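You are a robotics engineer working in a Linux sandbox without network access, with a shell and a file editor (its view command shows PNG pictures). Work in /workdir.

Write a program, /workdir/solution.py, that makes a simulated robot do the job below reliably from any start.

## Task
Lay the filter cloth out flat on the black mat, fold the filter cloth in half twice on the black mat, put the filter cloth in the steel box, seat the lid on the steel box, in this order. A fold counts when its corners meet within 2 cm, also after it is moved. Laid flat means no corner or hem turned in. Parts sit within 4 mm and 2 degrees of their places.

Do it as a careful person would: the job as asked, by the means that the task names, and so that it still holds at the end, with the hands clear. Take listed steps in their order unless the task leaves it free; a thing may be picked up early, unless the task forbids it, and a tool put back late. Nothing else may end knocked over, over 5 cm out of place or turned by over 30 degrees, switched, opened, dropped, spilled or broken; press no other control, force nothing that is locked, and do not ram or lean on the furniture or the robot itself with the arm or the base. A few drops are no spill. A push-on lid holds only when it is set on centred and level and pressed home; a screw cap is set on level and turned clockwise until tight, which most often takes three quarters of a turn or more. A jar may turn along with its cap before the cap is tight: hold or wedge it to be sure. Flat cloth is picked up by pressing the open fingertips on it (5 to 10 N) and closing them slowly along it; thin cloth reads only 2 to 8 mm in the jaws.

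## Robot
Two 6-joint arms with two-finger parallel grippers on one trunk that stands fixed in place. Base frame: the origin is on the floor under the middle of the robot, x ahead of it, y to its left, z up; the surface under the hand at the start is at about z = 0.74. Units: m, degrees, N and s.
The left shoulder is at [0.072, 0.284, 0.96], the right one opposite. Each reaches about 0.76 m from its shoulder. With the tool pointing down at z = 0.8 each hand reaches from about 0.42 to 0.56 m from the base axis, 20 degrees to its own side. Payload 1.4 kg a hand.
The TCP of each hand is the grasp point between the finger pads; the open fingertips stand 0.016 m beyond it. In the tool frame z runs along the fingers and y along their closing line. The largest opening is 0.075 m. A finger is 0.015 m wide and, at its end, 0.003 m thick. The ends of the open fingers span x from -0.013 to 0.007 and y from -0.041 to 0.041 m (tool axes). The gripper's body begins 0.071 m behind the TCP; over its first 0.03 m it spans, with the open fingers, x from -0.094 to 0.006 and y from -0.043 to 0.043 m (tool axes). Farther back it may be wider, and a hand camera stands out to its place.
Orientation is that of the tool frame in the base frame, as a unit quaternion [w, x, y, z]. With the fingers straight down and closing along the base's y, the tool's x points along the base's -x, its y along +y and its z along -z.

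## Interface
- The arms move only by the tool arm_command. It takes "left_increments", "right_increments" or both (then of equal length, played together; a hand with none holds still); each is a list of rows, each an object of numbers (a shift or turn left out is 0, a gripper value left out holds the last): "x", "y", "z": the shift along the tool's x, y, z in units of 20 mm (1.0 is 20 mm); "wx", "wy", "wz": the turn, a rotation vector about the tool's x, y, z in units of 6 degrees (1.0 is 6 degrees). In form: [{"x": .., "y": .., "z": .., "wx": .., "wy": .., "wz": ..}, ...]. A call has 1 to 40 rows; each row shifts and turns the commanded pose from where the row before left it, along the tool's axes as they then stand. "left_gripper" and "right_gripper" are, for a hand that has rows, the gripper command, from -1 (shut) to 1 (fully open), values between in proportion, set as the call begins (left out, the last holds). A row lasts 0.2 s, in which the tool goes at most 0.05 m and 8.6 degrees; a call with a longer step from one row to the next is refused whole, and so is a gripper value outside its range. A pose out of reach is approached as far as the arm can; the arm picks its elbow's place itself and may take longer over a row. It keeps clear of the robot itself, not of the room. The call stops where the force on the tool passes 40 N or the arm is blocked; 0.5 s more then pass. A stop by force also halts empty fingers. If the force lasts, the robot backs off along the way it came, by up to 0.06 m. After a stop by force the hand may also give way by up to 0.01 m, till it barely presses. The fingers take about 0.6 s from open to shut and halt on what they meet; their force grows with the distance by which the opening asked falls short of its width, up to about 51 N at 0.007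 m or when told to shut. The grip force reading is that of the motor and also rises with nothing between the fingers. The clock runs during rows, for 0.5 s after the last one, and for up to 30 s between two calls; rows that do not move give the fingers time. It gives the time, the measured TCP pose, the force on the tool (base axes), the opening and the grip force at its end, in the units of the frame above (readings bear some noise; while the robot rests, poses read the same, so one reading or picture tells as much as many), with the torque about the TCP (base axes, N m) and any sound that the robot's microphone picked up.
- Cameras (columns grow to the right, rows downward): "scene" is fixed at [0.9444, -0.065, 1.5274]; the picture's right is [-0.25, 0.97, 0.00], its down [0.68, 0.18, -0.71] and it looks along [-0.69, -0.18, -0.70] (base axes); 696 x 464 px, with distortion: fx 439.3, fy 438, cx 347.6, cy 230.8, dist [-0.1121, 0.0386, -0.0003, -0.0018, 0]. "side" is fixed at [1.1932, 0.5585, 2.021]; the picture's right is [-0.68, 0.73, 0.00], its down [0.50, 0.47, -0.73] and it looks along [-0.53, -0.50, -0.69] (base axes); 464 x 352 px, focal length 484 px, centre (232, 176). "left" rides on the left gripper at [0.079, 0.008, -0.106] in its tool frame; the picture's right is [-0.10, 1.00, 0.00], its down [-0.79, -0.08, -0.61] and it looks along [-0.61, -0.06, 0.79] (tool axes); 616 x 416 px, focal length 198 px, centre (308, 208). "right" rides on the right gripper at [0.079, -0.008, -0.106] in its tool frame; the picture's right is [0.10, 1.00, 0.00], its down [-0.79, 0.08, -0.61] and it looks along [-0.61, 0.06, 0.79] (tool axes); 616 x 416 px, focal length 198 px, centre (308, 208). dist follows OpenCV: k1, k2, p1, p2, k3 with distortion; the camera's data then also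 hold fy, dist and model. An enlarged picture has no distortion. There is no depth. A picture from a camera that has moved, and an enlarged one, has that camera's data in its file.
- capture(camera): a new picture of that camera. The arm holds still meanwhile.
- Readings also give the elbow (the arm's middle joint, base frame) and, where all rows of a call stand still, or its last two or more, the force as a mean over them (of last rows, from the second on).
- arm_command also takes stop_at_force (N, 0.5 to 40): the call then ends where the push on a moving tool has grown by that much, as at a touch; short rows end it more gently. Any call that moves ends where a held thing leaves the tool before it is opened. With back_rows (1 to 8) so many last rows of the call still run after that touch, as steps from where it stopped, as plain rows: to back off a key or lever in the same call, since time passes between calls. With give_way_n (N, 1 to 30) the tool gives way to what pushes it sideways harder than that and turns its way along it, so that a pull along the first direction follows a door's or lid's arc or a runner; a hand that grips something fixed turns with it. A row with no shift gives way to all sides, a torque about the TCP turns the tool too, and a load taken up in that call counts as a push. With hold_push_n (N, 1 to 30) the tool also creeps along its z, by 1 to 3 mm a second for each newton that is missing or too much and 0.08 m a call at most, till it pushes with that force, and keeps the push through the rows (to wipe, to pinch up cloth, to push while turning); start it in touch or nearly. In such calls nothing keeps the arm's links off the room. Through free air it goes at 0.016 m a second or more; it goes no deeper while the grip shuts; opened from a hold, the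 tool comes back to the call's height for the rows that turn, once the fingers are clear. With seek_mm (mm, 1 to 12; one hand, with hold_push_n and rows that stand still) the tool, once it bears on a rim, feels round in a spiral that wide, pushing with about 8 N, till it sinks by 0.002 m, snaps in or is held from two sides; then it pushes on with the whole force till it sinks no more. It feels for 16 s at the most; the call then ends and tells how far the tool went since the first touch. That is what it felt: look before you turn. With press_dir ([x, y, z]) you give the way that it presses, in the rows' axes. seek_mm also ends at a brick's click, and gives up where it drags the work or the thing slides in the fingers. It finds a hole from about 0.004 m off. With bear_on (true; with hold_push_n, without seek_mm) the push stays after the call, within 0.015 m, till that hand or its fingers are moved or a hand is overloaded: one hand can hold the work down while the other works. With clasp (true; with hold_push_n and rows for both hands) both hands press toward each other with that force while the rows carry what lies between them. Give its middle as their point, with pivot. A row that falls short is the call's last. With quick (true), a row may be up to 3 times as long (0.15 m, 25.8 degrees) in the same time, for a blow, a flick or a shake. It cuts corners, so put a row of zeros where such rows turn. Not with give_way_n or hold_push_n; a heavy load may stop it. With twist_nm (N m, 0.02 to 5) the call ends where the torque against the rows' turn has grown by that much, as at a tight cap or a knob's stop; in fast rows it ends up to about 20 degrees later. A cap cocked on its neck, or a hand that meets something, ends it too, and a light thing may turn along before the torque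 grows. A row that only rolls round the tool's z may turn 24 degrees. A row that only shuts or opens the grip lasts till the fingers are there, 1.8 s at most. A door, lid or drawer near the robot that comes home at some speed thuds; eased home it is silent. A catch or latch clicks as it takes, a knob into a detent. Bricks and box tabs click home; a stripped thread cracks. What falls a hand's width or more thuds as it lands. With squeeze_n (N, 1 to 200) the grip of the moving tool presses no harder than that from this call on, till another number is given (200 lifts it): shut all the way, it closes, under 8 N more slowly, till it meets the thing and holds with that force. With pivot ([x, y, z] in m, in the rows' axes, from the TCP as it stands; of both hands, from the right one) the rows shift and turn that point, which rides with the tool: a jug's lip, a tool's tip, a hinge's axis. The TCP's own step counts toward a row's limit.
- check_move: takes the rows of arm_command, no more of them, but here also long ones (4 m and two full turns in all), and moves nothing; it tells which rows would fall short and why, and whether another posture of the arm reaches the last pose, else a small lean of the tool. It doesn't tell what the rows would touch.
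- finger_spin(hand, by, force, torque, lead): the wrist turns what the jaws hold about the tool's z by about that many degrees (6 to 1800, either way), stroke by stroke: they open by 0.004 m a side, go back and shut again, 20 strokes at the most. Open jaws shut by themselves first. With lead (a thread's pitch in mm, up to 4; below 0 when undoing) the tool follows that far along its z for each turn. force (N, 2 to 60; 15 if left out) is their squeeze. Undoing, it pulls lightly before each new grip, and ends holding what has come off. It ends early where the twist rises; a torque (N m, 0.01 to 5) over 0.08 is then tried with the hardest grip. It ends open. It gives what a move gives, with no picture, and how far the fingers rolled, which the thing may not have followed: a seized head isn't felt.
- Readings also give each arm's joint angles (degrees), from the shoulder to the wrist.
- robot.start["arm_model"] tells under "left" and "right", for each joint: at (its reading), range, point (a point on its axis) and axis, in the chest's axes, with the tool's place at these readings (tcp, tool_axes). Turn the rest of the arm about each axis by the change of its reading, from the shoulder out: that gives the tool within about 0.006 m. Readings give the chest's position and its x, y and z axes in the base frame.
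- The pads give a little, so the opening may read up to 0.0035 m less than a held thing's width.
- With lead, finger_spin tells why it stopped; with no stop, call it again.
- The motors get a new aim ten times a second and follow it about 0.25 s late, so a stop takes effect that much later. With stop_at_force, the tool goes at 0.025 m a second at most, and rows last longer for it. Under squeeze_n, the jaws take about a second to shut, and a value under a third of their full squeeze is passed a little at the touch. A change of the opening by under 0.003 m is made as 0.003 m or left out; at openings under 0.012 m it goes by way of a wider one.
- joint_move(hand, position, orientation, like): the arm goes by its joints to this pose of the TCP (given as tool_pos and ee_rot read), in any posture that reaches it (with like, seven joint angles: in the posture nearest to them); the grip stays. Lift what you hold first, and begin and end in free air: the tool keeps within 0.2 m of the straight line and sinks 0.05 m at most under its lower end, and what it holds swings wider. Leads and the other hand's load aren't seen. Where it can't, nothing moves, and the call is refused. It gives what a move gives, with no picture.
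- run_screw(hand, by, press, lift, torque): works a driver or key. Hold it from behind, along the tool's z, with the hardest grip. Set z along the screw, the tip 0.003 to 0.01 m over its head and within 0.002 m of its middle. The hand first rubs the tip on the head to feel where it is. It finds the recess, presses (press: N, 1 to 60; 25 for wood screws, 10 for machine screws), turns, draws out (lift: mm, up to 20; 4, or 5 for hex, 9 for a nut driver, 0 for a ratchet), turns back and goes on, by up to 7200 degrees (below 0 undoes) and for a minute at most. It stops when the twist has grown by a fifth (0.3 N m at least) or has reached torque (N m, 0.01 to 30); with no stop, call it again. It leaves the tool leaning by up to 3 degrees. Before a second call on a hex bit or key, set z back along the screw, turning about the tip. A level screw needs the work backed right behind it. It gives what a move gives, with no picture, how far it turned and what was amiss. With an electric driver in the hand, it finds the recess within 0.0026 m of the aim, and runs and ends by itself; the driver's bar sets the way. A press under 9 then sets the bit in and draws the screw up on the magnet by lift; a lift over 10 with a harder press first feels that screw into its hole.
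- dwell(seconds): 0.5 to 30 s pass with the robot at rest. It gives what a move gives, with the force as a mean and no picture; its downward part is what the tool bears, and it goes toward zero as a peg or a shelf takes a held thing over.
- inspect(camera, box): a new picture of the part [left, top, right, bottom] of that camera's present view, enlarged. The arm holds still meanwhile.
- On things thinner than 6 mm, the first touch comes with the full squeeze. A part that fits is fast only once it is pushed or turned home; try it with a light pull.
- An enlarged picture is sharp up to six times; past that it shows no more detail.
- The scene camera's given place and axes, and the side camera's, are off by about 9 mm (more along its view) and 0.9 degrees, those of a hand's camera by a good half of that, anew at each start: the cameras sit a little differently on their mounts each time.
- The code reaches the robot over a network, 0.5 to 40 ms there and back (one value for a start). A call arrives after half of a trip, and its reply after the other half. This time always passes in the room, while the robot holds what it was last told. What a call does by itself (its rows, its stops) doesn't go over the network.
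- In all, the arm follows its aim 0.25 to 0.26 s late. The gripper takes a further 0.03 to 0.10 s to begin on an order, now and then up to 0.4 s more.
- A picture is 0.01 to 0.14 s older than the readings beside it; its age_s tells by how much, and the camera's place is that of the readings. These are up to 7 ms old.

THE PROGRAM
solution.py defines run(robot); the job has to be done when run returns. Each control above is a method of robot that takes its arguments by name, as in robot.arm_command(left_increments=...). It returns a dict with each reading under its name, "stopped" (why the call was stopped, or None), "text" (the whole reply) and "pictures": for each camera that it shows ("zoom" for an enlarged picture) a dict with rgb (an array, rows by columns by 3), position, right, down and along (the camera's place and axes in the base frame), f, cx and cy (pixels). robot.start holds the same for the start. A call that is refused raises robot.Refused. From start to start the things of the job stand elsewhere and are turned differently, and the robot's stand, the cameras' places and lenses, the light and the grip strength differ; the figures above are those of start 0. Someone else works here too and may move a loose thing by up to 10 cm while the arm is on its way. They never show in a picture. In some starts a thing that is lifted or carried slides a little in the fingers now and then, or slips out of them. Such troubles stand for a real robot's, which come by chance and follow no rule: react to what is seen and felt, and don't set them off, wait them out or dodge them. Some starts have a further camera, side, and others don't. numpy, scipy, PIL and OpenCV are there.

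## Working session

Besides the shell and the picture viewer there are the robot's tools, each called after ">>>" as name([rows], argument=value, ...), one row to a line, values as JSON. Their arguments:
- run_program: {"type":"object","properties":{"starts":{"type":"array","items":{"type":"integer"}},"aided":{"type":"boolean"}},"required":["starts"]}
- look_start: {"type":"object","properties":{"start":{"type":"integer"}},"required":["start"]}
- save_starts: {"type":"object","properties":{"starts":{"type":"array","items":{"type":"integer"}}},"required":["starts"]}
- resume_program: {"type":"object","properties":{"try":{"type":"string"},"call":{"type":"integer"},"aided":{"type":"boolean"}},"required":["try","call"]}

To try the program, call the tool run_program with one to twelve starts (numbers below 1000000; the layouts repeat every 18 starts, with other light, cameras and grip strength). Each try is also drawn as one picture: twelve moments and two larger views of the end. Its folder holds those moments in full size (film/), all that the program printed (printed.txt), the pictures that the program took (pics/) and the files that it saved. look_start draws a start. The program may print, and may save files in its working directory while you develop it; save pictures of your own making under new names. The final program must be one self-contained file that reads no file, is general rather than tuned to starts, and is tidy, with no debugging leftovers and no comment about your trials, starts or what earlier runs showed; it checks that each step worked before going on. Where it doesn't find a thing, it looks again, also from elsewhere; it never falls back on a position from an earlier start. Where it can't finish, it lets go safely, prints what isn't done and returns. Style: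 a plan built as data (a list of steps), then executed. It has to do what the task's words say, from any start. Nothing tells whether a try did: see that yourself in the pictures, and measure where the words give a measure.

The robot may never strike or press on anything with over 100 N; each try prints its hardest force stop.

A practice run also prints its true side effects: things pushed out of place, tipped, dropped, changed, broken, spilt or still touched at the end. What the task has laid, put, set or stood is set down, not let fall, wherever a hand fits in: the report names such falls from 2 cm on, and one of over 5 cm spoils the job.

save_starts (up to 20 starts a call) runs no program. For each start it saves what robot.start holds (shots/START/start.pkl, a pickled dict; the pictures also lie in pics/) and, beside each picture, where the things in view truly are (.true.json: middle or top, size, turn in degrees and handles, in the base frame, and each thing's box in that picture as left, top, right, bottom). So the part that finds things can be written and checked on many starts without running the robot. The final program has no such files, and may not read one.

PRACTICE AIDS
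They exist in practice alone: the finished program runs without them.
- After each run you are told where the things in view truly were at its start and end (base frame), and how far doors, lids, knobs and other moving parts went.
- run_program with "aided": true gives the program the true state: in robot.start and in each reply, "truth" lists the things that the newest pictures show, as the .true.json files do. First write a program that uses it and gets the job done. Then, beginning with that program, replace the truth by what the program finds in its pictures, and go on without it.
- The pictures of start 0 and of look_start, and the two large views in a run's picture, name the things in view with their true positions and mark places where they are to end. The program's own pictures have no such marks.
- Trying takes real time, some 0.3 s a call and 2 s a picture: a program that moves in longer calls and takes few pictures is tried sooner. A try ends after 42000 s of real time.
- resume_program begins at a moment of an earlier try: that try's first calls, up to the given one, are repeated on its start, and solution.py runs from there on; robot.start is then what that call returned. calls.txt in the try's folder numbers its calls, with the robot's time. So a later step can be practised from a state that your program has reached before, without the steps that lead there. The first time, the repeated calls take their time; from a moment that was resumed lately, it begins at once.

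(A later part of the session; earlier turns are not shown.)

```bash
cd /workdir && ls -la . src dev runs && wc -l src/*.py
```

```text
.:
total 180
drwxr-xr-x  8 agent agent   4096 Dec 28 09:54 .
drwxr-xr-x 22 root  root    4096 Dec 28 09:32 ..
drwxr-xr-x  2 agent agent   4096 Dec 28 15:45 dev
drwxr-xr-x  2 agent agent   4096 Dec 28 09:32 pics
drwxr-xr-x 71 agent agent   4096 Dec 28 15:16 runs
drwxr-xr-x 20 agent agent   4096 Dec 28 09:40 shots
-rw-r--r--  1 agent agent 140830 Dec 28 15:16 solution.py
drwxr-xr-x  2 agent agent   4096 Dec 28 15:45 src
drwxr-xr-x  3 agent agent   4096 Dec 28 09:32 start0

dev:
total 17668
drwxr-xr-x 2 agent agent    4096 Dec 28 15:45 .
drwxr-xr-x 8 agent agent    4096 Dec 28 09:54 ..
-rw-r--r-- 1 agent agent    1275 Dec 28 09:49 an1.py
-rw-r--r-- 1 agent agent    1236 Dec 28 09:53 an10.py
-rw-r--r-- 1 agent agent    1104 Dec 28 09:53 an11.py
-rw-r--r-- 1 agent agent    1055 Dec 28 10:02 an12.py
-rw-r--r-- 1 agent agent     689 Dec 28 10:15 an13.py
-rw-r--r-- 1 agent agent    1140 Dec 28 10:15 an14.py
-rw-r--r-- 1 agent agent     627 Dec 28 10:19 an15.py
-rw-r--r-- 1 agent agent     463 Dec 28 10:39 an16.py
-rw-r--r-- 1 agent agent    1448 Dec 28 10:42 an17.py
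-rw-r--r-- 1 agent agent     413 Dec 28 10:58 an18.py
-rw-r--r-- 1 agent agent     698 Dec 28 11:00 an19.py
-rw-r--r-- 1 agent agent     682 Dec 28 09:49 an2.py
-rw-r--r-- 1 agent agent     475 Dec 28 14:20 an20.py
-rw-r--r-- 1 agent agent     663 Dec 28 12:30 an21.py
-rw-r--r-- 1 agent agent    1248 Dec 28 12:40 an22.py
-rw-r--r-- 1 agent agent    1097 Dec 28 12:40 an23.py
-rw-r--r-- 1 agent agent     950 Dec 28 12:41 an24.py
-rw-r--r-- 1 agent agent    1296 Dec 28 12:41 an25.py
-rw-r--r-- 1 agent agent    1024 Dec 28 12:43 an26.py
-rw-r--r-- 1 agent agent     903 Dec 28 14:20 an27.py
-rw-r--r-- 1 agent agent     527 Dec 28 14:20 an28.py
-rw-r--r-- 1 agent agent     589 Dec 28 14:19 an29.py
-rw-r--r-- 1 agent agent     943 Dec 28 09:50 an3.py
-rw-r--r-- 1 agent agent     701 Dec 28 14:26 an30.py
-rw-r--r-- 1 agent agent     949 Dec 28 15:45 an31.py
-rw-r--r-- 1 agent agent    3201 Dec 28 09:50 an4.py
-rw-r--r-- 1 agent agent    2925 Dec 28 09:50 an5.py
-rw-r--r-- 1 agent agent    1446 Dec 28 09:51 an6.py
-rw-r--r-- 1 agent agent    2498 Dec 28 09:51 an7.py
-rw-r--r-- 1 agent agent    1072 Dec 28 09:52 an8.py
-rw-r--r-- 1 agent agent     329 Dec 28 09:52 an9.py
-rw-r--r-- 1 agent agent    1010 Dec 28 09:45 base0.py
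-rw-r--r-- 1 agent agent    1363 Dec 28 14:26 build.py
-rw-r--r-- 1 agent agent  202458 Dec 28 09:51 caldata.pkl
-rw-r--r-- 1 agent agent  829693 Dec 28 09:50 calres.pkl
-rw-r--r-- 1 agent agent    4673 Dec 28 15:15 dry.py
-rw-r--r-- 1 agent agent     798 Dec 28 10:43 fake.py
-rw-r--r-- 1 agent agent    5075 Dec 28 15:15 harness.py
-rw-r--r-- 1 agent agent    1050 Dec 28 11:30 k1.py
-rw-r--r-- 1 agent agent    1131 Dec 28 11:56 k2.py
-rw-r--r-- 1 agent agent     819 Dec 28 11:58 k3.py
-rw-r--r-- 1 agent agent     597 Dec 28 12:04 k4.py
-rw-r--r-- 1 agent agent    1042 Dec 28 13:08 k5.py
-rw-r--r-- 1 agent agent    1436 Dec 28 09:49 kin.py
-rwxr-xr-x 1 agent agent     493 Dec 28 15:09 last.sh
-rw-r--r-- 1 agent agent    1268 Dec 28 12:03 lay.py
-rw-r--r-- 1 agent agent   98201 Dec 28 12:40 limits.pkl
-rw-r--r-- 1 agent agent    3724 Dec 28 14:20 load.py
-rw-r--r-- 1 agent agent 2801357 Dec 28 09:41 m_scene0.png
-rw-r--r-- 1 agent agent 2750310 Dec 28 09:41 m_scene1.png
-rw-r--r-- 1 agent agent 2891515 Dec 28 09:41 m_scene2.png
-rw-r--r-- 1 agent agent  264873 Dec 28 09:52 mean_left.png
-rw-r--r-- 1 agent agent  266993 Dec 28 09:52 mean_right.png
-rw-r--r-- 1 agent agent     718 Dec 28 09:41 mont.py
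-rw-r--r-- 1 agent agent    1006 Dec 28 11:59 pl.py
-rw-r--r-- 1 agent agent    1533 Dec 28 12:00 pl2.py
-rw-r--r-- 1 agent agent     172 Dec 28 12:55 q1.py
-rw-r--r-- 1 agent agent    1913 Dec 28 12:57 q2.py
-rw-r--r-- 1 agent agent     936 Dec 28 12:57 q3.py
-rw-r--r-- 1 agent agent     876 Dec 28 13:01 q4.py
-rw-r--r-- 1 agent agent     878 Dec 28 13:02 q5.py
-rw-r--r-- 1 agent agent     498 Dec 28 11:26 sh.py
-rw-r--r-- 1 agent agent     616 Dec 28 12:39 sh2.py
-rw-r--r-- 1 agent agent 2457641 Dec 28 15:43 t.png
-rw-r--r-- 1 agent agent 2652795 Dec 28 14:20 t1.png
-rw-r--r-- 1 agent agent 2545617 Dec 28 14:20 t2.png
-rw-r--r-- 1 agent agent     635 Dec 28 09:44 tile.py
-rw-r--r-- 1 agent agent    1150 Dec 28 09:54 tk.py
-rw-r--r-- 1 agent agent    1226 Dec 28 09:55 tk2.py
-rw-r--r-- 1 agent agent     860 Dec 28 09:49 vis0.py
-rw-r--r-- 1 agent agent    2183 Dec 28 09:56 x1.py
-rw-r--r-- 1 agent agent    2654 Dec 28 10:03 x2.py
-rw-r--r-- 1 agent agent    1513 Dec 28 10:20 x3.py
-rw-r--r-- 1 agent agent    3448 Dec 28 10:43 x4.py
-rw-r--r-- 1 agent agent     257 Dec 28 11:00 x5.py
-rw-r--r-- 1 agent agent    2139 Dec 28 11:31 x6.py
-rw-r--r-- 1 agent agent     811 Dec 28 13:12 x7.py
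-rw-r--r-- 1 agent agent    4501 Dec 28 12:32 x8.py
-rw-r--r-- 1 agent agent     232 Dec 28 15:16 x9.py
-rw-r--r-- 1 agent agent    1764 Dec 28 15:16 xl.py
-rw-r--r-- 1 agent agent    4402 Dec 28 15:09 xp.py

runs:
total 284
drwxr-xr-x 71 agent agent 4096 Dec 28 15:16 .
drwxr-xr-x  8 agent agent 4096 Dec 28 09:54 ..
drwxr-xr-x  4 agent agent 4096 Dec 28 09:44 002_start3
drwxr-xr-x  4 agent agent 4096 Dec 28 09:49 003_start14
drwxr-xr-x  4 agent agent 4096 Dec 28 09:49 003_start3
drwxr-xr-x  4 agent agent 4096 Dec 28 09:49 003_start7
drwxr-xr-x  4 agent agent 4096 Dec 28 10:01 004_start3
drwxr-xr-x  4 agent agent 4096 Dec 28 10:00 004_start5
drwxr-xr-x  4 agent agent 4096 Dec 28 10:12 005_start15
drwxr-xr-x  4 agent agent 4096 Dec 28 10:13 005_start16
drwxr-xr-x  4 agent agent 4096 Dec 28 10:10 005_start2
drwxr-xr-x  4 agent agent 4096 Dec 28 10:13 005_start5
drwxr-xr-x  4 agent agent 4096 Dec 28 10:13 005_start6
drwxr-xr-x  4 agent agent 4096 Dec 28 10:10 005_start8
drwxr-xr-x  4 agent agent 4096 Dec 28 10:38 006_start1
drwxr-xr-x  4 agent agent 4096 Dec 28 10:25 006_start10
drwxr-xr-x  4 agent agent 4096 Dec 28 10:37 006_start17
drwxr-xr-x  4 agent agent 4096 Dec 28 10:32 006_start3
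drwxr-xr-x  4 agent agent 4096 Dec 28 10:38 006_start5
drwxr-xr-x  4 agent agent 4096 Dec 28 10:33 006_start7
drwxr-xr-x  4 agent agent 4096 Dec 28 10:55 007_start5
drwxr-xr-x  4 agent agent 4096 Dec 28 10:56 007_start7
drwxr-xr-x  4 agent agent 4096 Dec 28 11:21 008_start1
drwxr-xr-x  4 agent agent 4096 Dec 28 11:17 008_start11
drwxr-xr-x  4 agent agent 4096 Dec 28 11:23 008_start12
drwxr-xr-x  4 agent agent 4096 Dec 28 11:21 008_start13
drwxr-xr-x  4 agent agent 4096 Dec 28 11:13 008_start16
drwxr-xr-x  4 agent agent 4096 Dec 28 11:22 008_start17
drwxr-xr-x  4 agent agent 4096 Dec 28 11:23 008_start2
drwxr-xr-x  4 agent agent 4096 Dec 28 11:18 008_start3
drwxr-xr-x  4 agent agent 4096 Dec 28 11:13 008_start4
drwxr-xr-x  4 agent agent 4096 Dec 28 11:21 008_start6
drwxr-xr-x  4 agent agent 4096 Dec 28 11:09 008_start8
drwxr-xr-x  4 agent agent 4096 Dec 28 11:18 008_start9
drwxr-xr-x  4 agent agent 4096 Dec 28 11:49 009_start17
drwxr-xr-x  4 agent agent 4096 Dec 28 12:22 010_start1
drwxr-xr-x  4 agent agent 4096 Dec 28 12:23 010_start10
drwxr-xr-x  4 agent agent 4096 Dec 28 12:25 010_start12
drwxr-xr-x  4 agent agent 4096 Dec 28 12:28 010_start13
drwxr-xr-x  4 agent agent 4096 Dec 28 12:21 010_start14
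drwxr-xr-x  4 agent agent 4096 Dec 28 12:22 010_start17
drwxr-xr-x  4 agent agent 4096 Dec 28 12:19 010_start2
drwxr-xr-x  4 agent agent 4096 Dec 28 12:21 010_start4
drwxr-xr-x  4 agent agent 4096 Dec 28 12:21 010_start5
drwxr-xr-x  4 agent agent 4096 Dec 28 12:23 010_start7
drwxr-xr-x  4 agent agent 4096 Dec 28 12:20 010_start8
drwxr-xr-x  4 agent agent 4096 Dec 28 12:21 010_start9
drwxr-xr-x  4 agent agent 4096 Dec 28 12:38 011_start0
drwxr-xr-x  4 agent agent 4096 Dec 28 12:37 011_start1
drwxr-xr-x  4 agent agent 4096 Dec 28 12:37 011_start11
drwxr-xr-x  4 agent agent 4096 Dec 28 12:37 011_start12
drwxr-xr-x  4 agent agent 4096 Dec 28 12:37 011_start3
drwxr-xr-x  4 agent agent 4096 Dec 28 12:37 011_start4
drwxr-xr-x  4 agent agent 4096 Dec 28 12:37 011_start8
drwxr-xr-x  4 agent agent 4096 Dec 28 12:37 011_start9
drwxr-xr-x  4 agent agent 4096 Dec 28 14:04 012_start1
drwxr-xr-x  4 agent agent 4096 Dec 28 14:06 012_start10
drwxr-xr-x  4 agent agent 4096 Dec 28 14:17 012_start12
drwxr-xr-x  4 agent agent 4096 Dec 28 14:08 012_start13
drwxr-xr-x  4 agent agent 4096 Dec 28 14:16 012_start14
drwxr-xr-x  4 agent agent 4096 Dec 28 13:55 012_start17
drwxr-xr-x  4 agent agent 4096 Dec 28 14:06 012_start2
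drwxr-xr-x  4 agent agent 4096 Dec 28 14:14 012_start4
drwxr-xr-x  4 agent agent 4096 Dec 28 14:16 012_start5
drwxr-xr-x  4 agent agent 4096 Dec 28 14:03 012_start7
drwxr-xr-x  4 agent agent 4096 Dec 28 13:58 012_start8
drwxr-xr-x  4 agent agent 4096 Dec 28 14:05 012_start9
drwxr-xr-x  4 agent agent 4096 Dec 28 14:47 013_start17
drwxr-xr-x  4 agent agent 4096 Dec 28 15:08 014_start17
drwxr-xr-x  4 agent agent 4096 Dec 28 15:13 015_start17
drwxr-xr-x  4 agent agent 4096 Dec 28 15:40 016_start17

src:
total 112
drwxr-xr-x 2 agent agent  4096 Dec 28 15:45 .
drwxr-xr-x 8 agent agent  4096 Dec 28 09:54 ..
-rw-r--r-- 1 agent agent  5066 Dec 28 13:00 a_geometry.py
-rw-r--r-- 1 agent agent  8768 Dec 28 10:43 b_pictures.py
-rw-r--r-- 1 agent agent  8526 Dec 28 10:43 c_survey.py
-rw-r--r-- 1 agent agent 18425 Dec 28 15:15 d_motion.py
-rw-r--r-- 1 agent agent  2103 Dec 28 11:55 e_setup.py
-rw-r--r-- 1 agent agent  7394 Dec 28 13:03 f_cloth_vision.py
-rw-r--r-- 1 agent agent  6997 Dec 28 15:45 f_steel_vision.py
-rw-r--r-- 1 agent agent 10059 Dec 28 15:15 g_cloth_hands.py
-rw-r--r-- 1 agent agent 12713 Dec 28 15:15 h_cloth_steps.py
-rw-r--r-- 1 agent agent  3821 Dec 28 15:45 i_box.py
  140 src/a_geometry.py
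  173 src/b_pictures.py
  167 src/c_survey.py
  353 src/d_motion.py
   53 src/e_setup.py
  136 src/f_cloth_vision.py
  134 src/f_steel_vision.py
  196 src/g_cloth_hands.py
  242 src/h_cloth_steps.py
   66 src/i_box.py
 1660 total
```

```bash
cd /workdir && cat src/a_geometry.py src/b_pictures.py src/c_survey.py
```

```text
"""Spread a filter cloth on the mat, fold it twice, box it and seat the lid.

Lengths are in metres and angles in radians. Places are held in the mat frame:
the origin is on the floor under the mat's middle, x points to the wall, y to the left.
"""
import re
from contextlib import suppress
from functools import cached_property
from itertools import permutations

import cv2
import numpy as np
from scipy.interpolate import interp1d
from scipy.ndimage import gaussian_filter1d, map_coordinates, minimum_filter1d
from scipy.optimize import least_squares
from scipy.spatial.transform import Rotation

rad = np.radians
norm = np.linalg.norm

MAT_Z = 0.742
MAT_HALF = np.array([0.215, 0.200])
TABLE_SIDES = np.array([0.364, 0.455, 0.245, 0.465])
SIDE_NORMALS = np.array([[1., 0, 0], [0, 1, 0], [-1, 0, 0], [0, -1, 0]])
UP = np.array([0., 0, 1])


class Failed(Exception):
    """A step cannot be finished."""


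# ---------------------------------------------------------------- geometry

def turn(vector):
    return cv2.Rodrigues(np.asarray(vector, float))[0]


def turn_vector(matrix):
    return Rotation.from_matrix(matrix).as_rotvec()


def about_z(angle):
    return turn([0, 0, angle])


def unit(vector):
    vector = np.asarray(vector, float)
    return vector / np.maximum(norm(vector, axis=-1, keepdims=True), 1e-12)


def heading(vector):
    return np.arctan2(vector[1], vector[0])


def direction(angle):
    return np.array([np.cos(angle), np.sin(angle)])


def left_of(vector):
    return np.stack([-vector[..., 1], vector[..., 0]], -1)


def wrap(angle, period=2 * np.pi):
    return (angle + period / 2) % period - period / 2


def at(xy, height=0.0):
    """The point at this height over the mat's surface."""
    return np.array([xy[0], xy[1], MAT_Z + height])


class Square:
    """A level square with upright walls: its middle, the heading of one side, half its side and its height."""

    def __init__(self, middle, yaw, half, height=0.0):
        self.middle, self.yaw, self.half, self.height = np.array(middle[:2]), wrap(yaw, np.pi / 2), half, height

    def local(self, points):
        return (np.asarray(points)[..., :2] - self.middle) @ about_z(self.yaw)[:2, :2]

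    def corners(self):
        return self.middle + self.half * np.array([[1, 1], [-1, 1], [-1, -1], [1, -1]]) @ about_z(-self.yaw)[:2, :2]

    def outside(self, points):
        """How far the points lie outside the square, seen from above; negative inside."""
        beyond = np.abs(self.local(points)) - self.half
        return norm(np.maximum(beyond, 0), axis=-1) + np.minimum(beyond.max(-1), 0)

    def gaps(self, balls):
        """How far each ball (x, y, z, radius) is from the walls."""
        return np.hypot(self.outside(balls), np.maximum(balls[:, 2] - MAT_Z - self.height, 0)) - balls[:, 3]


# ---------------------------------------------------------------- arm kinematics

SHOULDER_OFFSET, UPPER_ARM, FOREARM, FOREARM_BEND, WRIST_LINK = 0.02, 0.264, 0.25224, rad(13.76), 0.074
WRIST_TO_TCP = np.array([0.044, 0, 0.1663])
TCP_TO_TIP = np.array([-0.001, 0, 0.0185])
FINGERS_DOWN = np.diag([-1., 1, -1])
JOINT_LOW = rad([-140, -80, 26, -84, -80, -113])
JOINT_HIGH = rad([140, 112, 168, 84, 80, 113])


def chain(q):
    """Elbow, wrist pitch joint, wrist centre, TCP and tool axes, from the arm's foot."""
    swing = about_z(q[0])
    elbow = np.array([SHOULDER_OFFSET + UPPER_ARM * np.sin(q[1]), 0, UPPER_ARM * np.cos(q[1])])
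    slope = q[1] + q[2] - FOREARM_BEND
    joint = elbow + FOREARM * np.array([np.sin(slope), 0, np.cos(slope)])
    pitch = swing @ turn([0, q[1] + q[2] + q[3] - np.pi, 0])
    axes = pitch @ turn([q[4], 0, 0]) @ about_z(q[5]) @ FINGERS_DOWN
    wrist = swing @ joint - WRIST_LINK * pitch[:, 2]
    return swing @ elbow, swing @ joint, wrist, wrist + axes @ WRIST_TO_TCP, axes


def solve_chain(tcp, axes):
    """Joint angles for a TCP pose; the elbow angle goes negative where it is too far."""
    wrist = tcp - axes @ WRIST_TO_TCP
    swing = heading(wrist)
    local = about_z(-swing) @ axes @ FINGERS_DOWN
    pitch = np.arctan2(local[0, 2], local[2, 2])
    side = -np.arcsin(np.clip(local[1, 2], -1, 1))
    roll = np.arctan2(local[1, 0], local[1, 1])
    out = np.hypot(*wrist[:2]) + WRIST_LINK * np.sin(pitch) - SHOULDER_OFFSET
    high = wrist[2] + WRIST_LINK * np.cos(pitch)
    cosine = (out ** 2 + high ** 2 - UPPER_ARM ** 2 - FOREARM ** 2) / (2 * UPPER_ARM * FOREARM)
    bend = np.arccos(np.clip(cosine, -1, 1))
    lift = np.arctan2(out, high) - np.arctan2(FOREARM * np.sin(bend), UPPER_ARM + FOREARM * np.cos(bend))
    elbow = bend + FOREARM_BEND - max(cosine - 1, 0)
    return np.array([swing, lift, elbow, pitch + np.pi - lift - elbow, side, roll])


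def stiction(q):
    """How far each joint trails its aim; the shoulder's friction grows with its load."""
    return rad([0.44, max(0.85 + 0.9 * np.sin(q[1]), 0.6), 1.1, 1.25, 1.05, 0.95])


def joint_room(q):
    """The smallest distance of any joint from the end of its working range."""
    return min((q - JOINT_LOW).min(), (JOINT_HIGH - q).min())


# ---------------------------------------------------------------- pictures

WOOD_TINT = np.array([0.225, 0.33])
CLOTH_TINT = np.array([0.06, 0.18])
GRIPPER_TINT = np.array([0.035, 0.035])
GRIPPER_OUTLINE = np.array([[-0.36, -0.22], [-0.86, 0.40], [-0.62, 0.85], [-0.45, 1.1], [0.45, 1.1],
                            [0.62, 0.85], [0.86, 0.40], [0.36, -0.22]])


class View:
    """One picture with its lens and its camera's pose in the mat frame."""

    def __init__(self, camera, data):
        self.camera, self.rgb = camera, data['rgb']
        self.focal = np.array([data['f'], data.get('fy', data['f'])])
        self.centre = np.array([data['cx'], data['cy']])
        self.lens = np.array(data.get('dist', np.zeros(5)), float)
        self.read_place = np.array(data['position'], float)
        self.read_axes = Rotation.from_matrix(np.column_stack([data['right'], data['down'], data['along']])).as_matrix()
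        self.place, self.axes = self.read_place, self.read_axes
        self.white = np.zeros(2)
        self.q, self.hidden = None, np.zeros(self.rgb.shape[:2], bool)
        self.logs = np.log(cv2.GaussianBlur(self.rgb.astype(np.float32), (0, 0), 0.8) + 4)

    def project(self, points, pose=None):
        place, axes = pose or (self.place, self.axes)
        local = (np.asarray(points, float) - place) @ axes
        flat = local[..., :2] / np.maximum(local[..., 2:], 1e-3)
        if self.lens.any():
            k1, k2, p1, p2, k3 = self.lens
            x, y = flat[..., 0], flat[..., 1]
            r2 = np.minimum(x * x + y * y, 2.0)
            gain = 1 + k1 * r2 + k2 * r2 ** 2 + k3 * r2 ** 3
            flat = np.stack([x * gain + 2 * p1 * x * y + p2 * (r2 + 2 * x * x),
                             y * gain + p1 * (r2 + 2 * y * y) + 2 * p2 * x * y], -1)
        return flat * self.focal + self.centre

    def rays(self, pixels):
        pixels = np.asarray(pixels, float)
        flat = (pixels - self.centre) / self.focal
        if self.lens.any():
            flat = cv2.undistortPoints(flat.reshape(-1, 1, 2), np.eye(3), self.lens).reshape(flat.shape)
        return unit(np.concatenate([flat, np.ones_like(flat[..., :1])], -1) @ self.axes.T)

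    def on_plane(self, pixels, z=MAT_Z):
        rays = self.rays(pixels)
        return self.place + rays * (z - self.place[2]) / np.minimum(rays[..., 2:], -1e-3)

    def inside(self, pixels, margin=1):
        height, width = self.rgb.shape[:2]
        return ((pixels > margin) & (pixels < np.array([width, height]) - margin)).all(-1)

    def sample(self, image, pixels):
        return map_coordinates(image, [pixels[..., 1] - 0.5, pixels[..., 0] - 0.5], order=1, mode='nearest')

    def tint(self):
        """Log colour ratios red/green and green/blue, free of the camera's colour cast."""
        return self.logs[..., :2] - self.logs[..., 1:] - self.white.astype(np.float32)

    def wood(self):
        tint = self.tint()
        return (tint[..., 0] > 0.145) & (tint[..., 1] > 0.22) & (tint[..., 0] < 0.36) & (tint[..., 1] < 0.5)

    def grey(self):
        return (np.abs(self.tint() - 0.015) < 0.085).all(-1)

    def clear_of_gripper(self):
        """False where a hand camera may see its own gripper."""
        mask = np.ones(self.rgb.shape[:2], np.uint8)
        if self.q is not None:
            cv2.fillPoly(mask, [np.int32(GRIPPER_OUTLINE * self.focal + self.centre)], 0)
        return mask > 0


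class Grid:
    """A raster on a level plane; rows run along x and columns along y."""

    def __init__(self, low, high, step):
        self.low, self.step = np.array(low, float), step
        self.xy = np.stack(np.meshgrid(*[np.arange(a, b, step) for a, b in zip(low, high)], indexing='ij'), -1)

    def cell(self, xy):
        return (np.asarray(xy)[..., :2] - self.low) / self.step

    def place(self, cell):
        return self.low + np.asarray(cell) * self.step

    def draw(self, view, image, z=MAT_Z, outside=0.0):
        """The image as it would look from straight above, were all of it at height z."""
        points = np.concatenate([self.xy, np.full_like(self.xy[..., :1], z)], -1)
        pixels = (view.project(points) - 0.5).astype(np.float32)
        return cv2.remap(image.astype(np.float32), pixels[..., 0], pixels[..., 1], cv2.INTER_LINEAR,
                         borderValue=(outside,) * 3)

    def read(self, image, xy):
        cell = self.cell(xy)
        return map_coordinates(image.astype(np.float32), [cell[..., 0], cell[..., 1]], order=1, mode='nearest')


def find_mat(view):
    """The mat's middle and turn in the base frame, and the camera's colour cast."""
    grid = Grid((-0.5, -1.2), (1.4, 1.0), 0.01)
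    tints = grid.draw(view, view.tint(), outside=-9)[45:135, 50:180].reshape(-1, 2)
    counts, a, b = np.histogram2d(*tints.T, bins=30, range=[[0.05, 0.45], [0.15, 0.55]])
    i, j = np.unravel_index(cv2.GaussianBlur(counts, (0, 0), 1).argmax(), counts.shape)
    view.white = view.white + np.array([a[i:i + 2].mean(), b[j:j + 2].mean()]) - WOOD_TINT
    wood = view.wood()
    dark = view.grey() & (view.logs[..., 1] < np.median(view.logs[..., 1][wood]) - 0.4)
    wood, dark = grid.draw(view, wood), grid.draw(view, dark)
    best = (-np.inf,)
    for angle in rad(np.arange(-80, 81, 2.5)):
        xy = Grid((-0.62, -0.62), (0.625, 0.625), 0.01).xy @ about_z(angle)[:2, :2]
        beyond = (xy @ SIDE_NORMALS[:, :2].T - TABLE_SIDES).max(-1)
        mat = (np.abs(xy) < MAT_HALF).all(-1)
        wood_shape = ((beyond < 0) & ~mat) * 1.0 - 2.0 * mat - 1.0 * ((beyond > 0.02) & (beyond < 0.08))
        score = (cv2.matchTemplate(wood, np.float32(wood_shape), cv2.TM_CCORR)
                 + cv2.matchTemplate(dark, np.float32(mat), cv2.TM_CCORR))
        cell = np.unravel_index(score.argmax(), score.shape)
        if score[cell] > best[0]:
            best = (score[cell], grid.place(np.array(cell) + 62), angle)
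    if best[0] < 2000:
        return None
    return best[1], best[2]


def measure_white(view):
    """Set the view's colour cast from what it shows of the mat and the table; False if too little."""
    xy = Grid((-0.24, -0.45), (0.35, 0.45), 0.01).xy.reshape(-1, 2)
    pixels = view.project(np.c_[xy, np.full(len(xy), MAT_Z)])
    seen = view.inside(pixels)
    xy, (columns, rows) = xy[seen], pixels[seen].astype(int).T
    tint, clear = view.tint()[rows, columns], view.clear_of_gripper()[rows, columns]
    on_mat = (np.abs(xy) < MAT_HALF - 0.02).all(1) & view.grey()[rows, columns] & clear
    on_wood = (np.abs(xy) > MAT_HALF + 0.02).any(1) & view.wood()[rows, columns]
    casts = np.vstack([tint[on_mat], tint[on_wood] - WOOD_TINT])
    if len(casts) < 150:
        return False
    view.white = view.white + np.median(casts, 0)
    return True


def find_sides(view, reach, table):
    """Points on the sides of the mat (0-3) and the table (4-7), each with its pixel and normal."""
    redness = np.exp(view.logs[..., 0] - view.white[0]) - np.exp(view.logs[..., 2] + view.white[1])
    wood, grey = view.wood().astype(np.float32), view.grey().astype(np.float32)
    clear = view.clear_of_gripper().astype(np.float32)
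    steps = np.arange(-reach - 4, reach + 4.1, 0.5)
    found = []
    for side in range(8):
        sides, z = (np.tile(MAT_HALF, 2), MAT_Z) if side < 4 else (table, MAT_Z - 0.002)
        outward, along = SIDE_NORMALS[side % 4], SIDE_NORMALS[(side + 1) % 4]
        if side >= 4 and view.place @ outward > sides[side % 4] - 0.01:
            continue
        spots = np.linspace(0.015 - sides[(side + 3) % 4], sides[(side + 1) % 4] - 0.015, 32)
        points = outward * sides[side % 4] + spots[:, None] * along + z * UP
        pixels = view.project(points)
        normals = left_of(unit(view.project(points + 1e-3 * along) - pixels))
        to_wood = view.project(points + 1e-3 * outward * (1 if side < 4 else -1)) - pixels
        normals *= np.sign((to_wood * normals).sum(1))[:, None]
        lines = pixels[:, None] + steps[:, None] * normals[:, None]
        value, is_wood, is_grey, usable = (view.sample(image, lines) for image in (redness, wood, grey, clear))
        usable = usable * view.inside(lines)
        fit = is_wood[:, 14:] * is_grey[:, :-14] * usable[:, 14:] * usable[:, :-14]
        rise = (value[:, 8:-6] - value[:, 6:-8]) * (fit > 0.7) / (1 + (steps[7:-7] / reach) ** 2)
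        for i in np.flatnonzero((rise.max(1) > 2) & ((points - view.place) @ view.axes[:, 2] > 0.05)):
            k = rise[i].argmax() + 7
            ramp = value[i, k - 5:k + 6]
            if ramp[-1] - ramp[0] > 15:
                offset = steps[k - 5] + 0.5 * (((ramp[-1] - ramp) / (ramp[-1] - ramp[0])).sum() - 0.5)
                found.append(np.r_[side, points[i], pixels[i] + offset * normals[i], normals[i]])
    return np.array(found).reshape(-1, 8)


# ---------------------------------------------------------------- self-calibration

FINGER_ENDS = np.array([[0.005, -0.039, 0.016], [0.005, 0.039, 0.016]])
HANDS = ('left', 'right')


def robust_fit(residuals, covariance, guess, noise):
    """Most likely parameters under a Gaussian prior round zero and heavy-tailed residuals."""
    prior, x = np.linalg.inv(covariance), guess.copy()
    start = residuals(x)
    slopes = np.array([(residuals(x + 1e-5 * e) - start) / 1e-5 for e in np.eye(len(x))]).T
    for _ in range(8):
        error = residuals(x)
        weight = 1 / (noise ** 2 + (1.4 * error) ** 2)
        information = prior + (slopes.T * weight) @ slopes
        x = x - np.linalg.solve(information, prior @ x + (slopes.T * weight) @ error)
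    return x, np.linalg.inv(information)


class Survey:
    """A Kalman estimate of how the stand, the cameras and the joints truly sit, learnt from pictures."""

    def __init__(self, start, mat_middle, mat_turn):
        stand = np.r_[-about_z(-mat_turn)[:2, :2] @ mat_middle, -mat_turn]
        camera = [0.007] * 3 + [rad(0.7)] * 3
        arm = [rad(1.5)] * 6 + [0.002] * 3 + [rad(0.8)] * 3 + [0.004] * 3 + [rad(0.5)] * 3
        parts = [('stand', stand, [0.03, 0.03, rad(3)]), ('table', TABLE_SIDES, [0.008] * 4),
                 ('scene', np.zeros(6), camera), ('side', np.zeros(6), camera),
                 ('left', np.zeros(18), arm), ('right', np.zeros(18), arm)]
        ends = np.cumsum([len(mean) for _, mean, _ in parts])
        self.part = {name: np.arange(end - len(mean), end) for (name, mean, _), end in zip(parts, ends)}
        self.x = np.concatenate([mean for _, mean, _ in parts])
        self.covariance = np.diag(np.concatenate([spread for _, _, spread in parts]) ** 2)
        self.foot, self.mount, self.white, self.fixed = {}, {}, {}, {}
        chest = np.array(start['chest position'])
        for name in HANDS:
            model, view = start['arm_model'][name], View(name, start['pictures'][name])
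            axes = Rotation.from_matrix(np.transpose(model['tool_axes'])).as_matrix()
            self.foot[name] = chest + np.r_[model['point'][0][:2], 0]
            self.mount[name] = (axes.T @ (view.read_place - chest - model['tcp']), axes.T @ view.read_axes)
            body = view.tint()[int(0.92 * len(view.rgb)):, int(view.centre[0]) - 25:int(view.centre[0]) + 25]
            self.white[name] = np.median(body.reshape(-1, 2), 0) - GRIPPER_TINT

    def stand(self, x=None):
        tx, ty, angle = (self.x if x is None else x)[self.part['stand']]
        return np.array([tx, ty, 0]), about_z(angle)

    def foot_pose(self, name, x=None):
        x = self.x if x is None else x
        shift, swing = self.stand(x)
        own = x[self.part[name]]
        return shift + swing @ (self.foot[name] + own[6:9]), swing @ turn(own[9:12])

    def tool_pose(self, name, q, x=None):
        x = self.x if x is None else x
        foot, lean = self.foot_pose(name, x)
        tcp, axes = chain(q + x[self.part[name]][:6])[3:]
        return foot + lean @ tcp, lean @ axes

    def joints_for(self, name, tcp, axes):
        foot, lean = self.foot_pose(name)
        return solve_chain(lean.T @ (tcp - foot), lean.T @ axes) - self.x[self.part[name]][:6]

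    def mount_pose(self, name, x=None):
        own = (self.x if x is None else x)[self.part[name]]
        return self.mount[name][0] + own[12:15], turn(own[15:18]) @ self.mount[name][1]

    def camera_pose(self, view, x):
        if view.q is None:
            shift, swing = self.stand(x)
            own = x[self.part[view.camera]]
            return shift + swing @ (view.read_place + own[:3]), swing @ turn(own[3:]) @ view.read_axes
        tcp, axes = self.tool_pose(view.camera, view.q, x)
        place, camera_axes = self.mount_pose(view.camera, x)
        return tcp + axes @ place, axes @ camera_axes

    def view(self, camera, data):
        view = View(camera, data)
        view.white = self.white.get(camera, np.zeros(2))
        if camera in HANDS:
            place, camera_axes = self.mount[camera]
            axes = view.read_axes @ camera_axes.T
            view.q = solve_chain(view.read_place - axes @ place - self.foot[camera], axes)
        view.place, view.axes = self.camera_pose(view, self.x)
        return view

    def slopes(self, function, names):
        """How a function of the estimate changes with the named parts of it."""
        slopes = np.zeros((len(function(self.x)), len(self.x)))
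        for i in np.concatenate([self.part[name] for name in names]):
            step = np.eye(len(self.x))[i] * 1e-5
            slopes[:, i] = (function(self.x + step) - function(self.x - step)) / 2e-5
        return slopes

    def absorb(self, slopes, before, change, after):
        """Take in that a linear function of the estimate, spread as before, proved to be change, spread as after."""
        gain = self.covariance @ slopes.T @ np.linalg.inv(before)
        self.x = self.x + gain @ change
        self.covariance = self.covariance - gain @ (before - after) @ gain.T

    def register(self, view):
        """Fit the view's pose to the sides of the mat and the table, and learn from it."""
        place, axes, table = view.place, view.axes, self.x[self.part['table']]

        def deviation(x):
            other_place, other_axes = self.camera_pose(view, x)
            return np.r_[other_place - place, turn_vector(other_axes @ axes.T), x[self.part['table']] - table]

        def pose(change):
            return place + change[:3], turn(change[3:6]) @ axes

        slopes = self.slopes(deviation, ('stand', 'table', view.camera))
        play = [0.0002] * 3 + [rad(0.01)] * 3 if view.q is None else [0.0012] * 3 + [rad(0.2)] * 3
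        before = slopes @ self.covariance @ slopes.T + np.diag(np.r_[play, [0.001] * 4] ** 2)
        spread = np.sqrt(before.diagonal())
        widest = np.clip(2.5 * view.focal[0] * (spread[:3].max() / (place[2] - MAT_Z) + spread[3:6].max()), 6, 26)
        change = np.zeros(10)
        for reach in (widest, widest / 2.5, 3):
            view.place, view.axes = pose(change)
            found = find_sides(view, round(reach), table + change[6:])
            if len(found) < 15:
                view.place, view.axes = place, axes
                return False
            side, found_at = found[:, 0].astype(int), change[6:].copy()

            def residuals(trial):
                moved = ((side >= 4) * (trial[6:] - found_at)[side % 4])[:, None] * SIDE_NORMALS[side % 4]
                return ((view.project(found[:, 1:4] + moved, pose(trial)) - found[:, 4:6]) * found[:, 6:]).sum(1)

            change, after = robust_fit(residuals, before, change, max(reach / 5, 0.8))
        if np.median(np.abs(residuals(change))) > 0.7 or change @ np.linalg.solve(before, change) > 45:
            view.place, view.axes = place, axes
            return False
        self.absorb(slopes, before, change, after)
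        view.place, view.axes = pose(change)
        return True

    def register_fingers(self, name, views):
        """Learn where a hand's camera sits from the open fingers, which stay dark in every view."""
        view = views[0]
        bright = np.max([v.logs[..., 1] for v in views], 0)

        def ends(x):
            return view.project(FINGER_ENDS, self.mount_pose(name, x)).ravel()

        seen = []
        for u, v in ends(self.x).reshape(2, 2).astype(int):
            patch = cv2.resize(np.exp(bright[v - 20:v + 40, u - 24:u + 24]), None, fx=4, fy=4,
                               interpolation=cv2.INTER_CUBIC)
            dark, light = np.percentile(patch[160:], 10), np.median(patch[:80])
            _, labels, stats, _ = cv2.connectedComponentsWithStats(np.uint8(patch < 0.55 * dark + 0.45 * light))
            if light < 1.6 * dark or len(stats) < 2:
                return False
            rows, columns = np.nonzero(labels == 1 + stats[1:, cv2.CC_STAT_AREA].argmax())
            if rows.min() == 0:
                return False
            seen += [u - 24 + (columns[rows < rows.min() + 6].mean() + 0.5) / 4, v - 20 + rows.min() / 4 - 0.5]
        slopes, noise = self.slopes(ends, (name,)), np.eye(4) * 0.8 ** 2
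        before = slopes @ self.covariance @ slopes.T
        share = before @ np.linalg.inv(before + noise)
        surprise = seen - ends(self.x)
        if surprise @ np.linalg.solve(before + noise, surprise) > 30:
            return False
        self.absorb(slopes, before, share @ surprise, before - share @ before)
        return True
```

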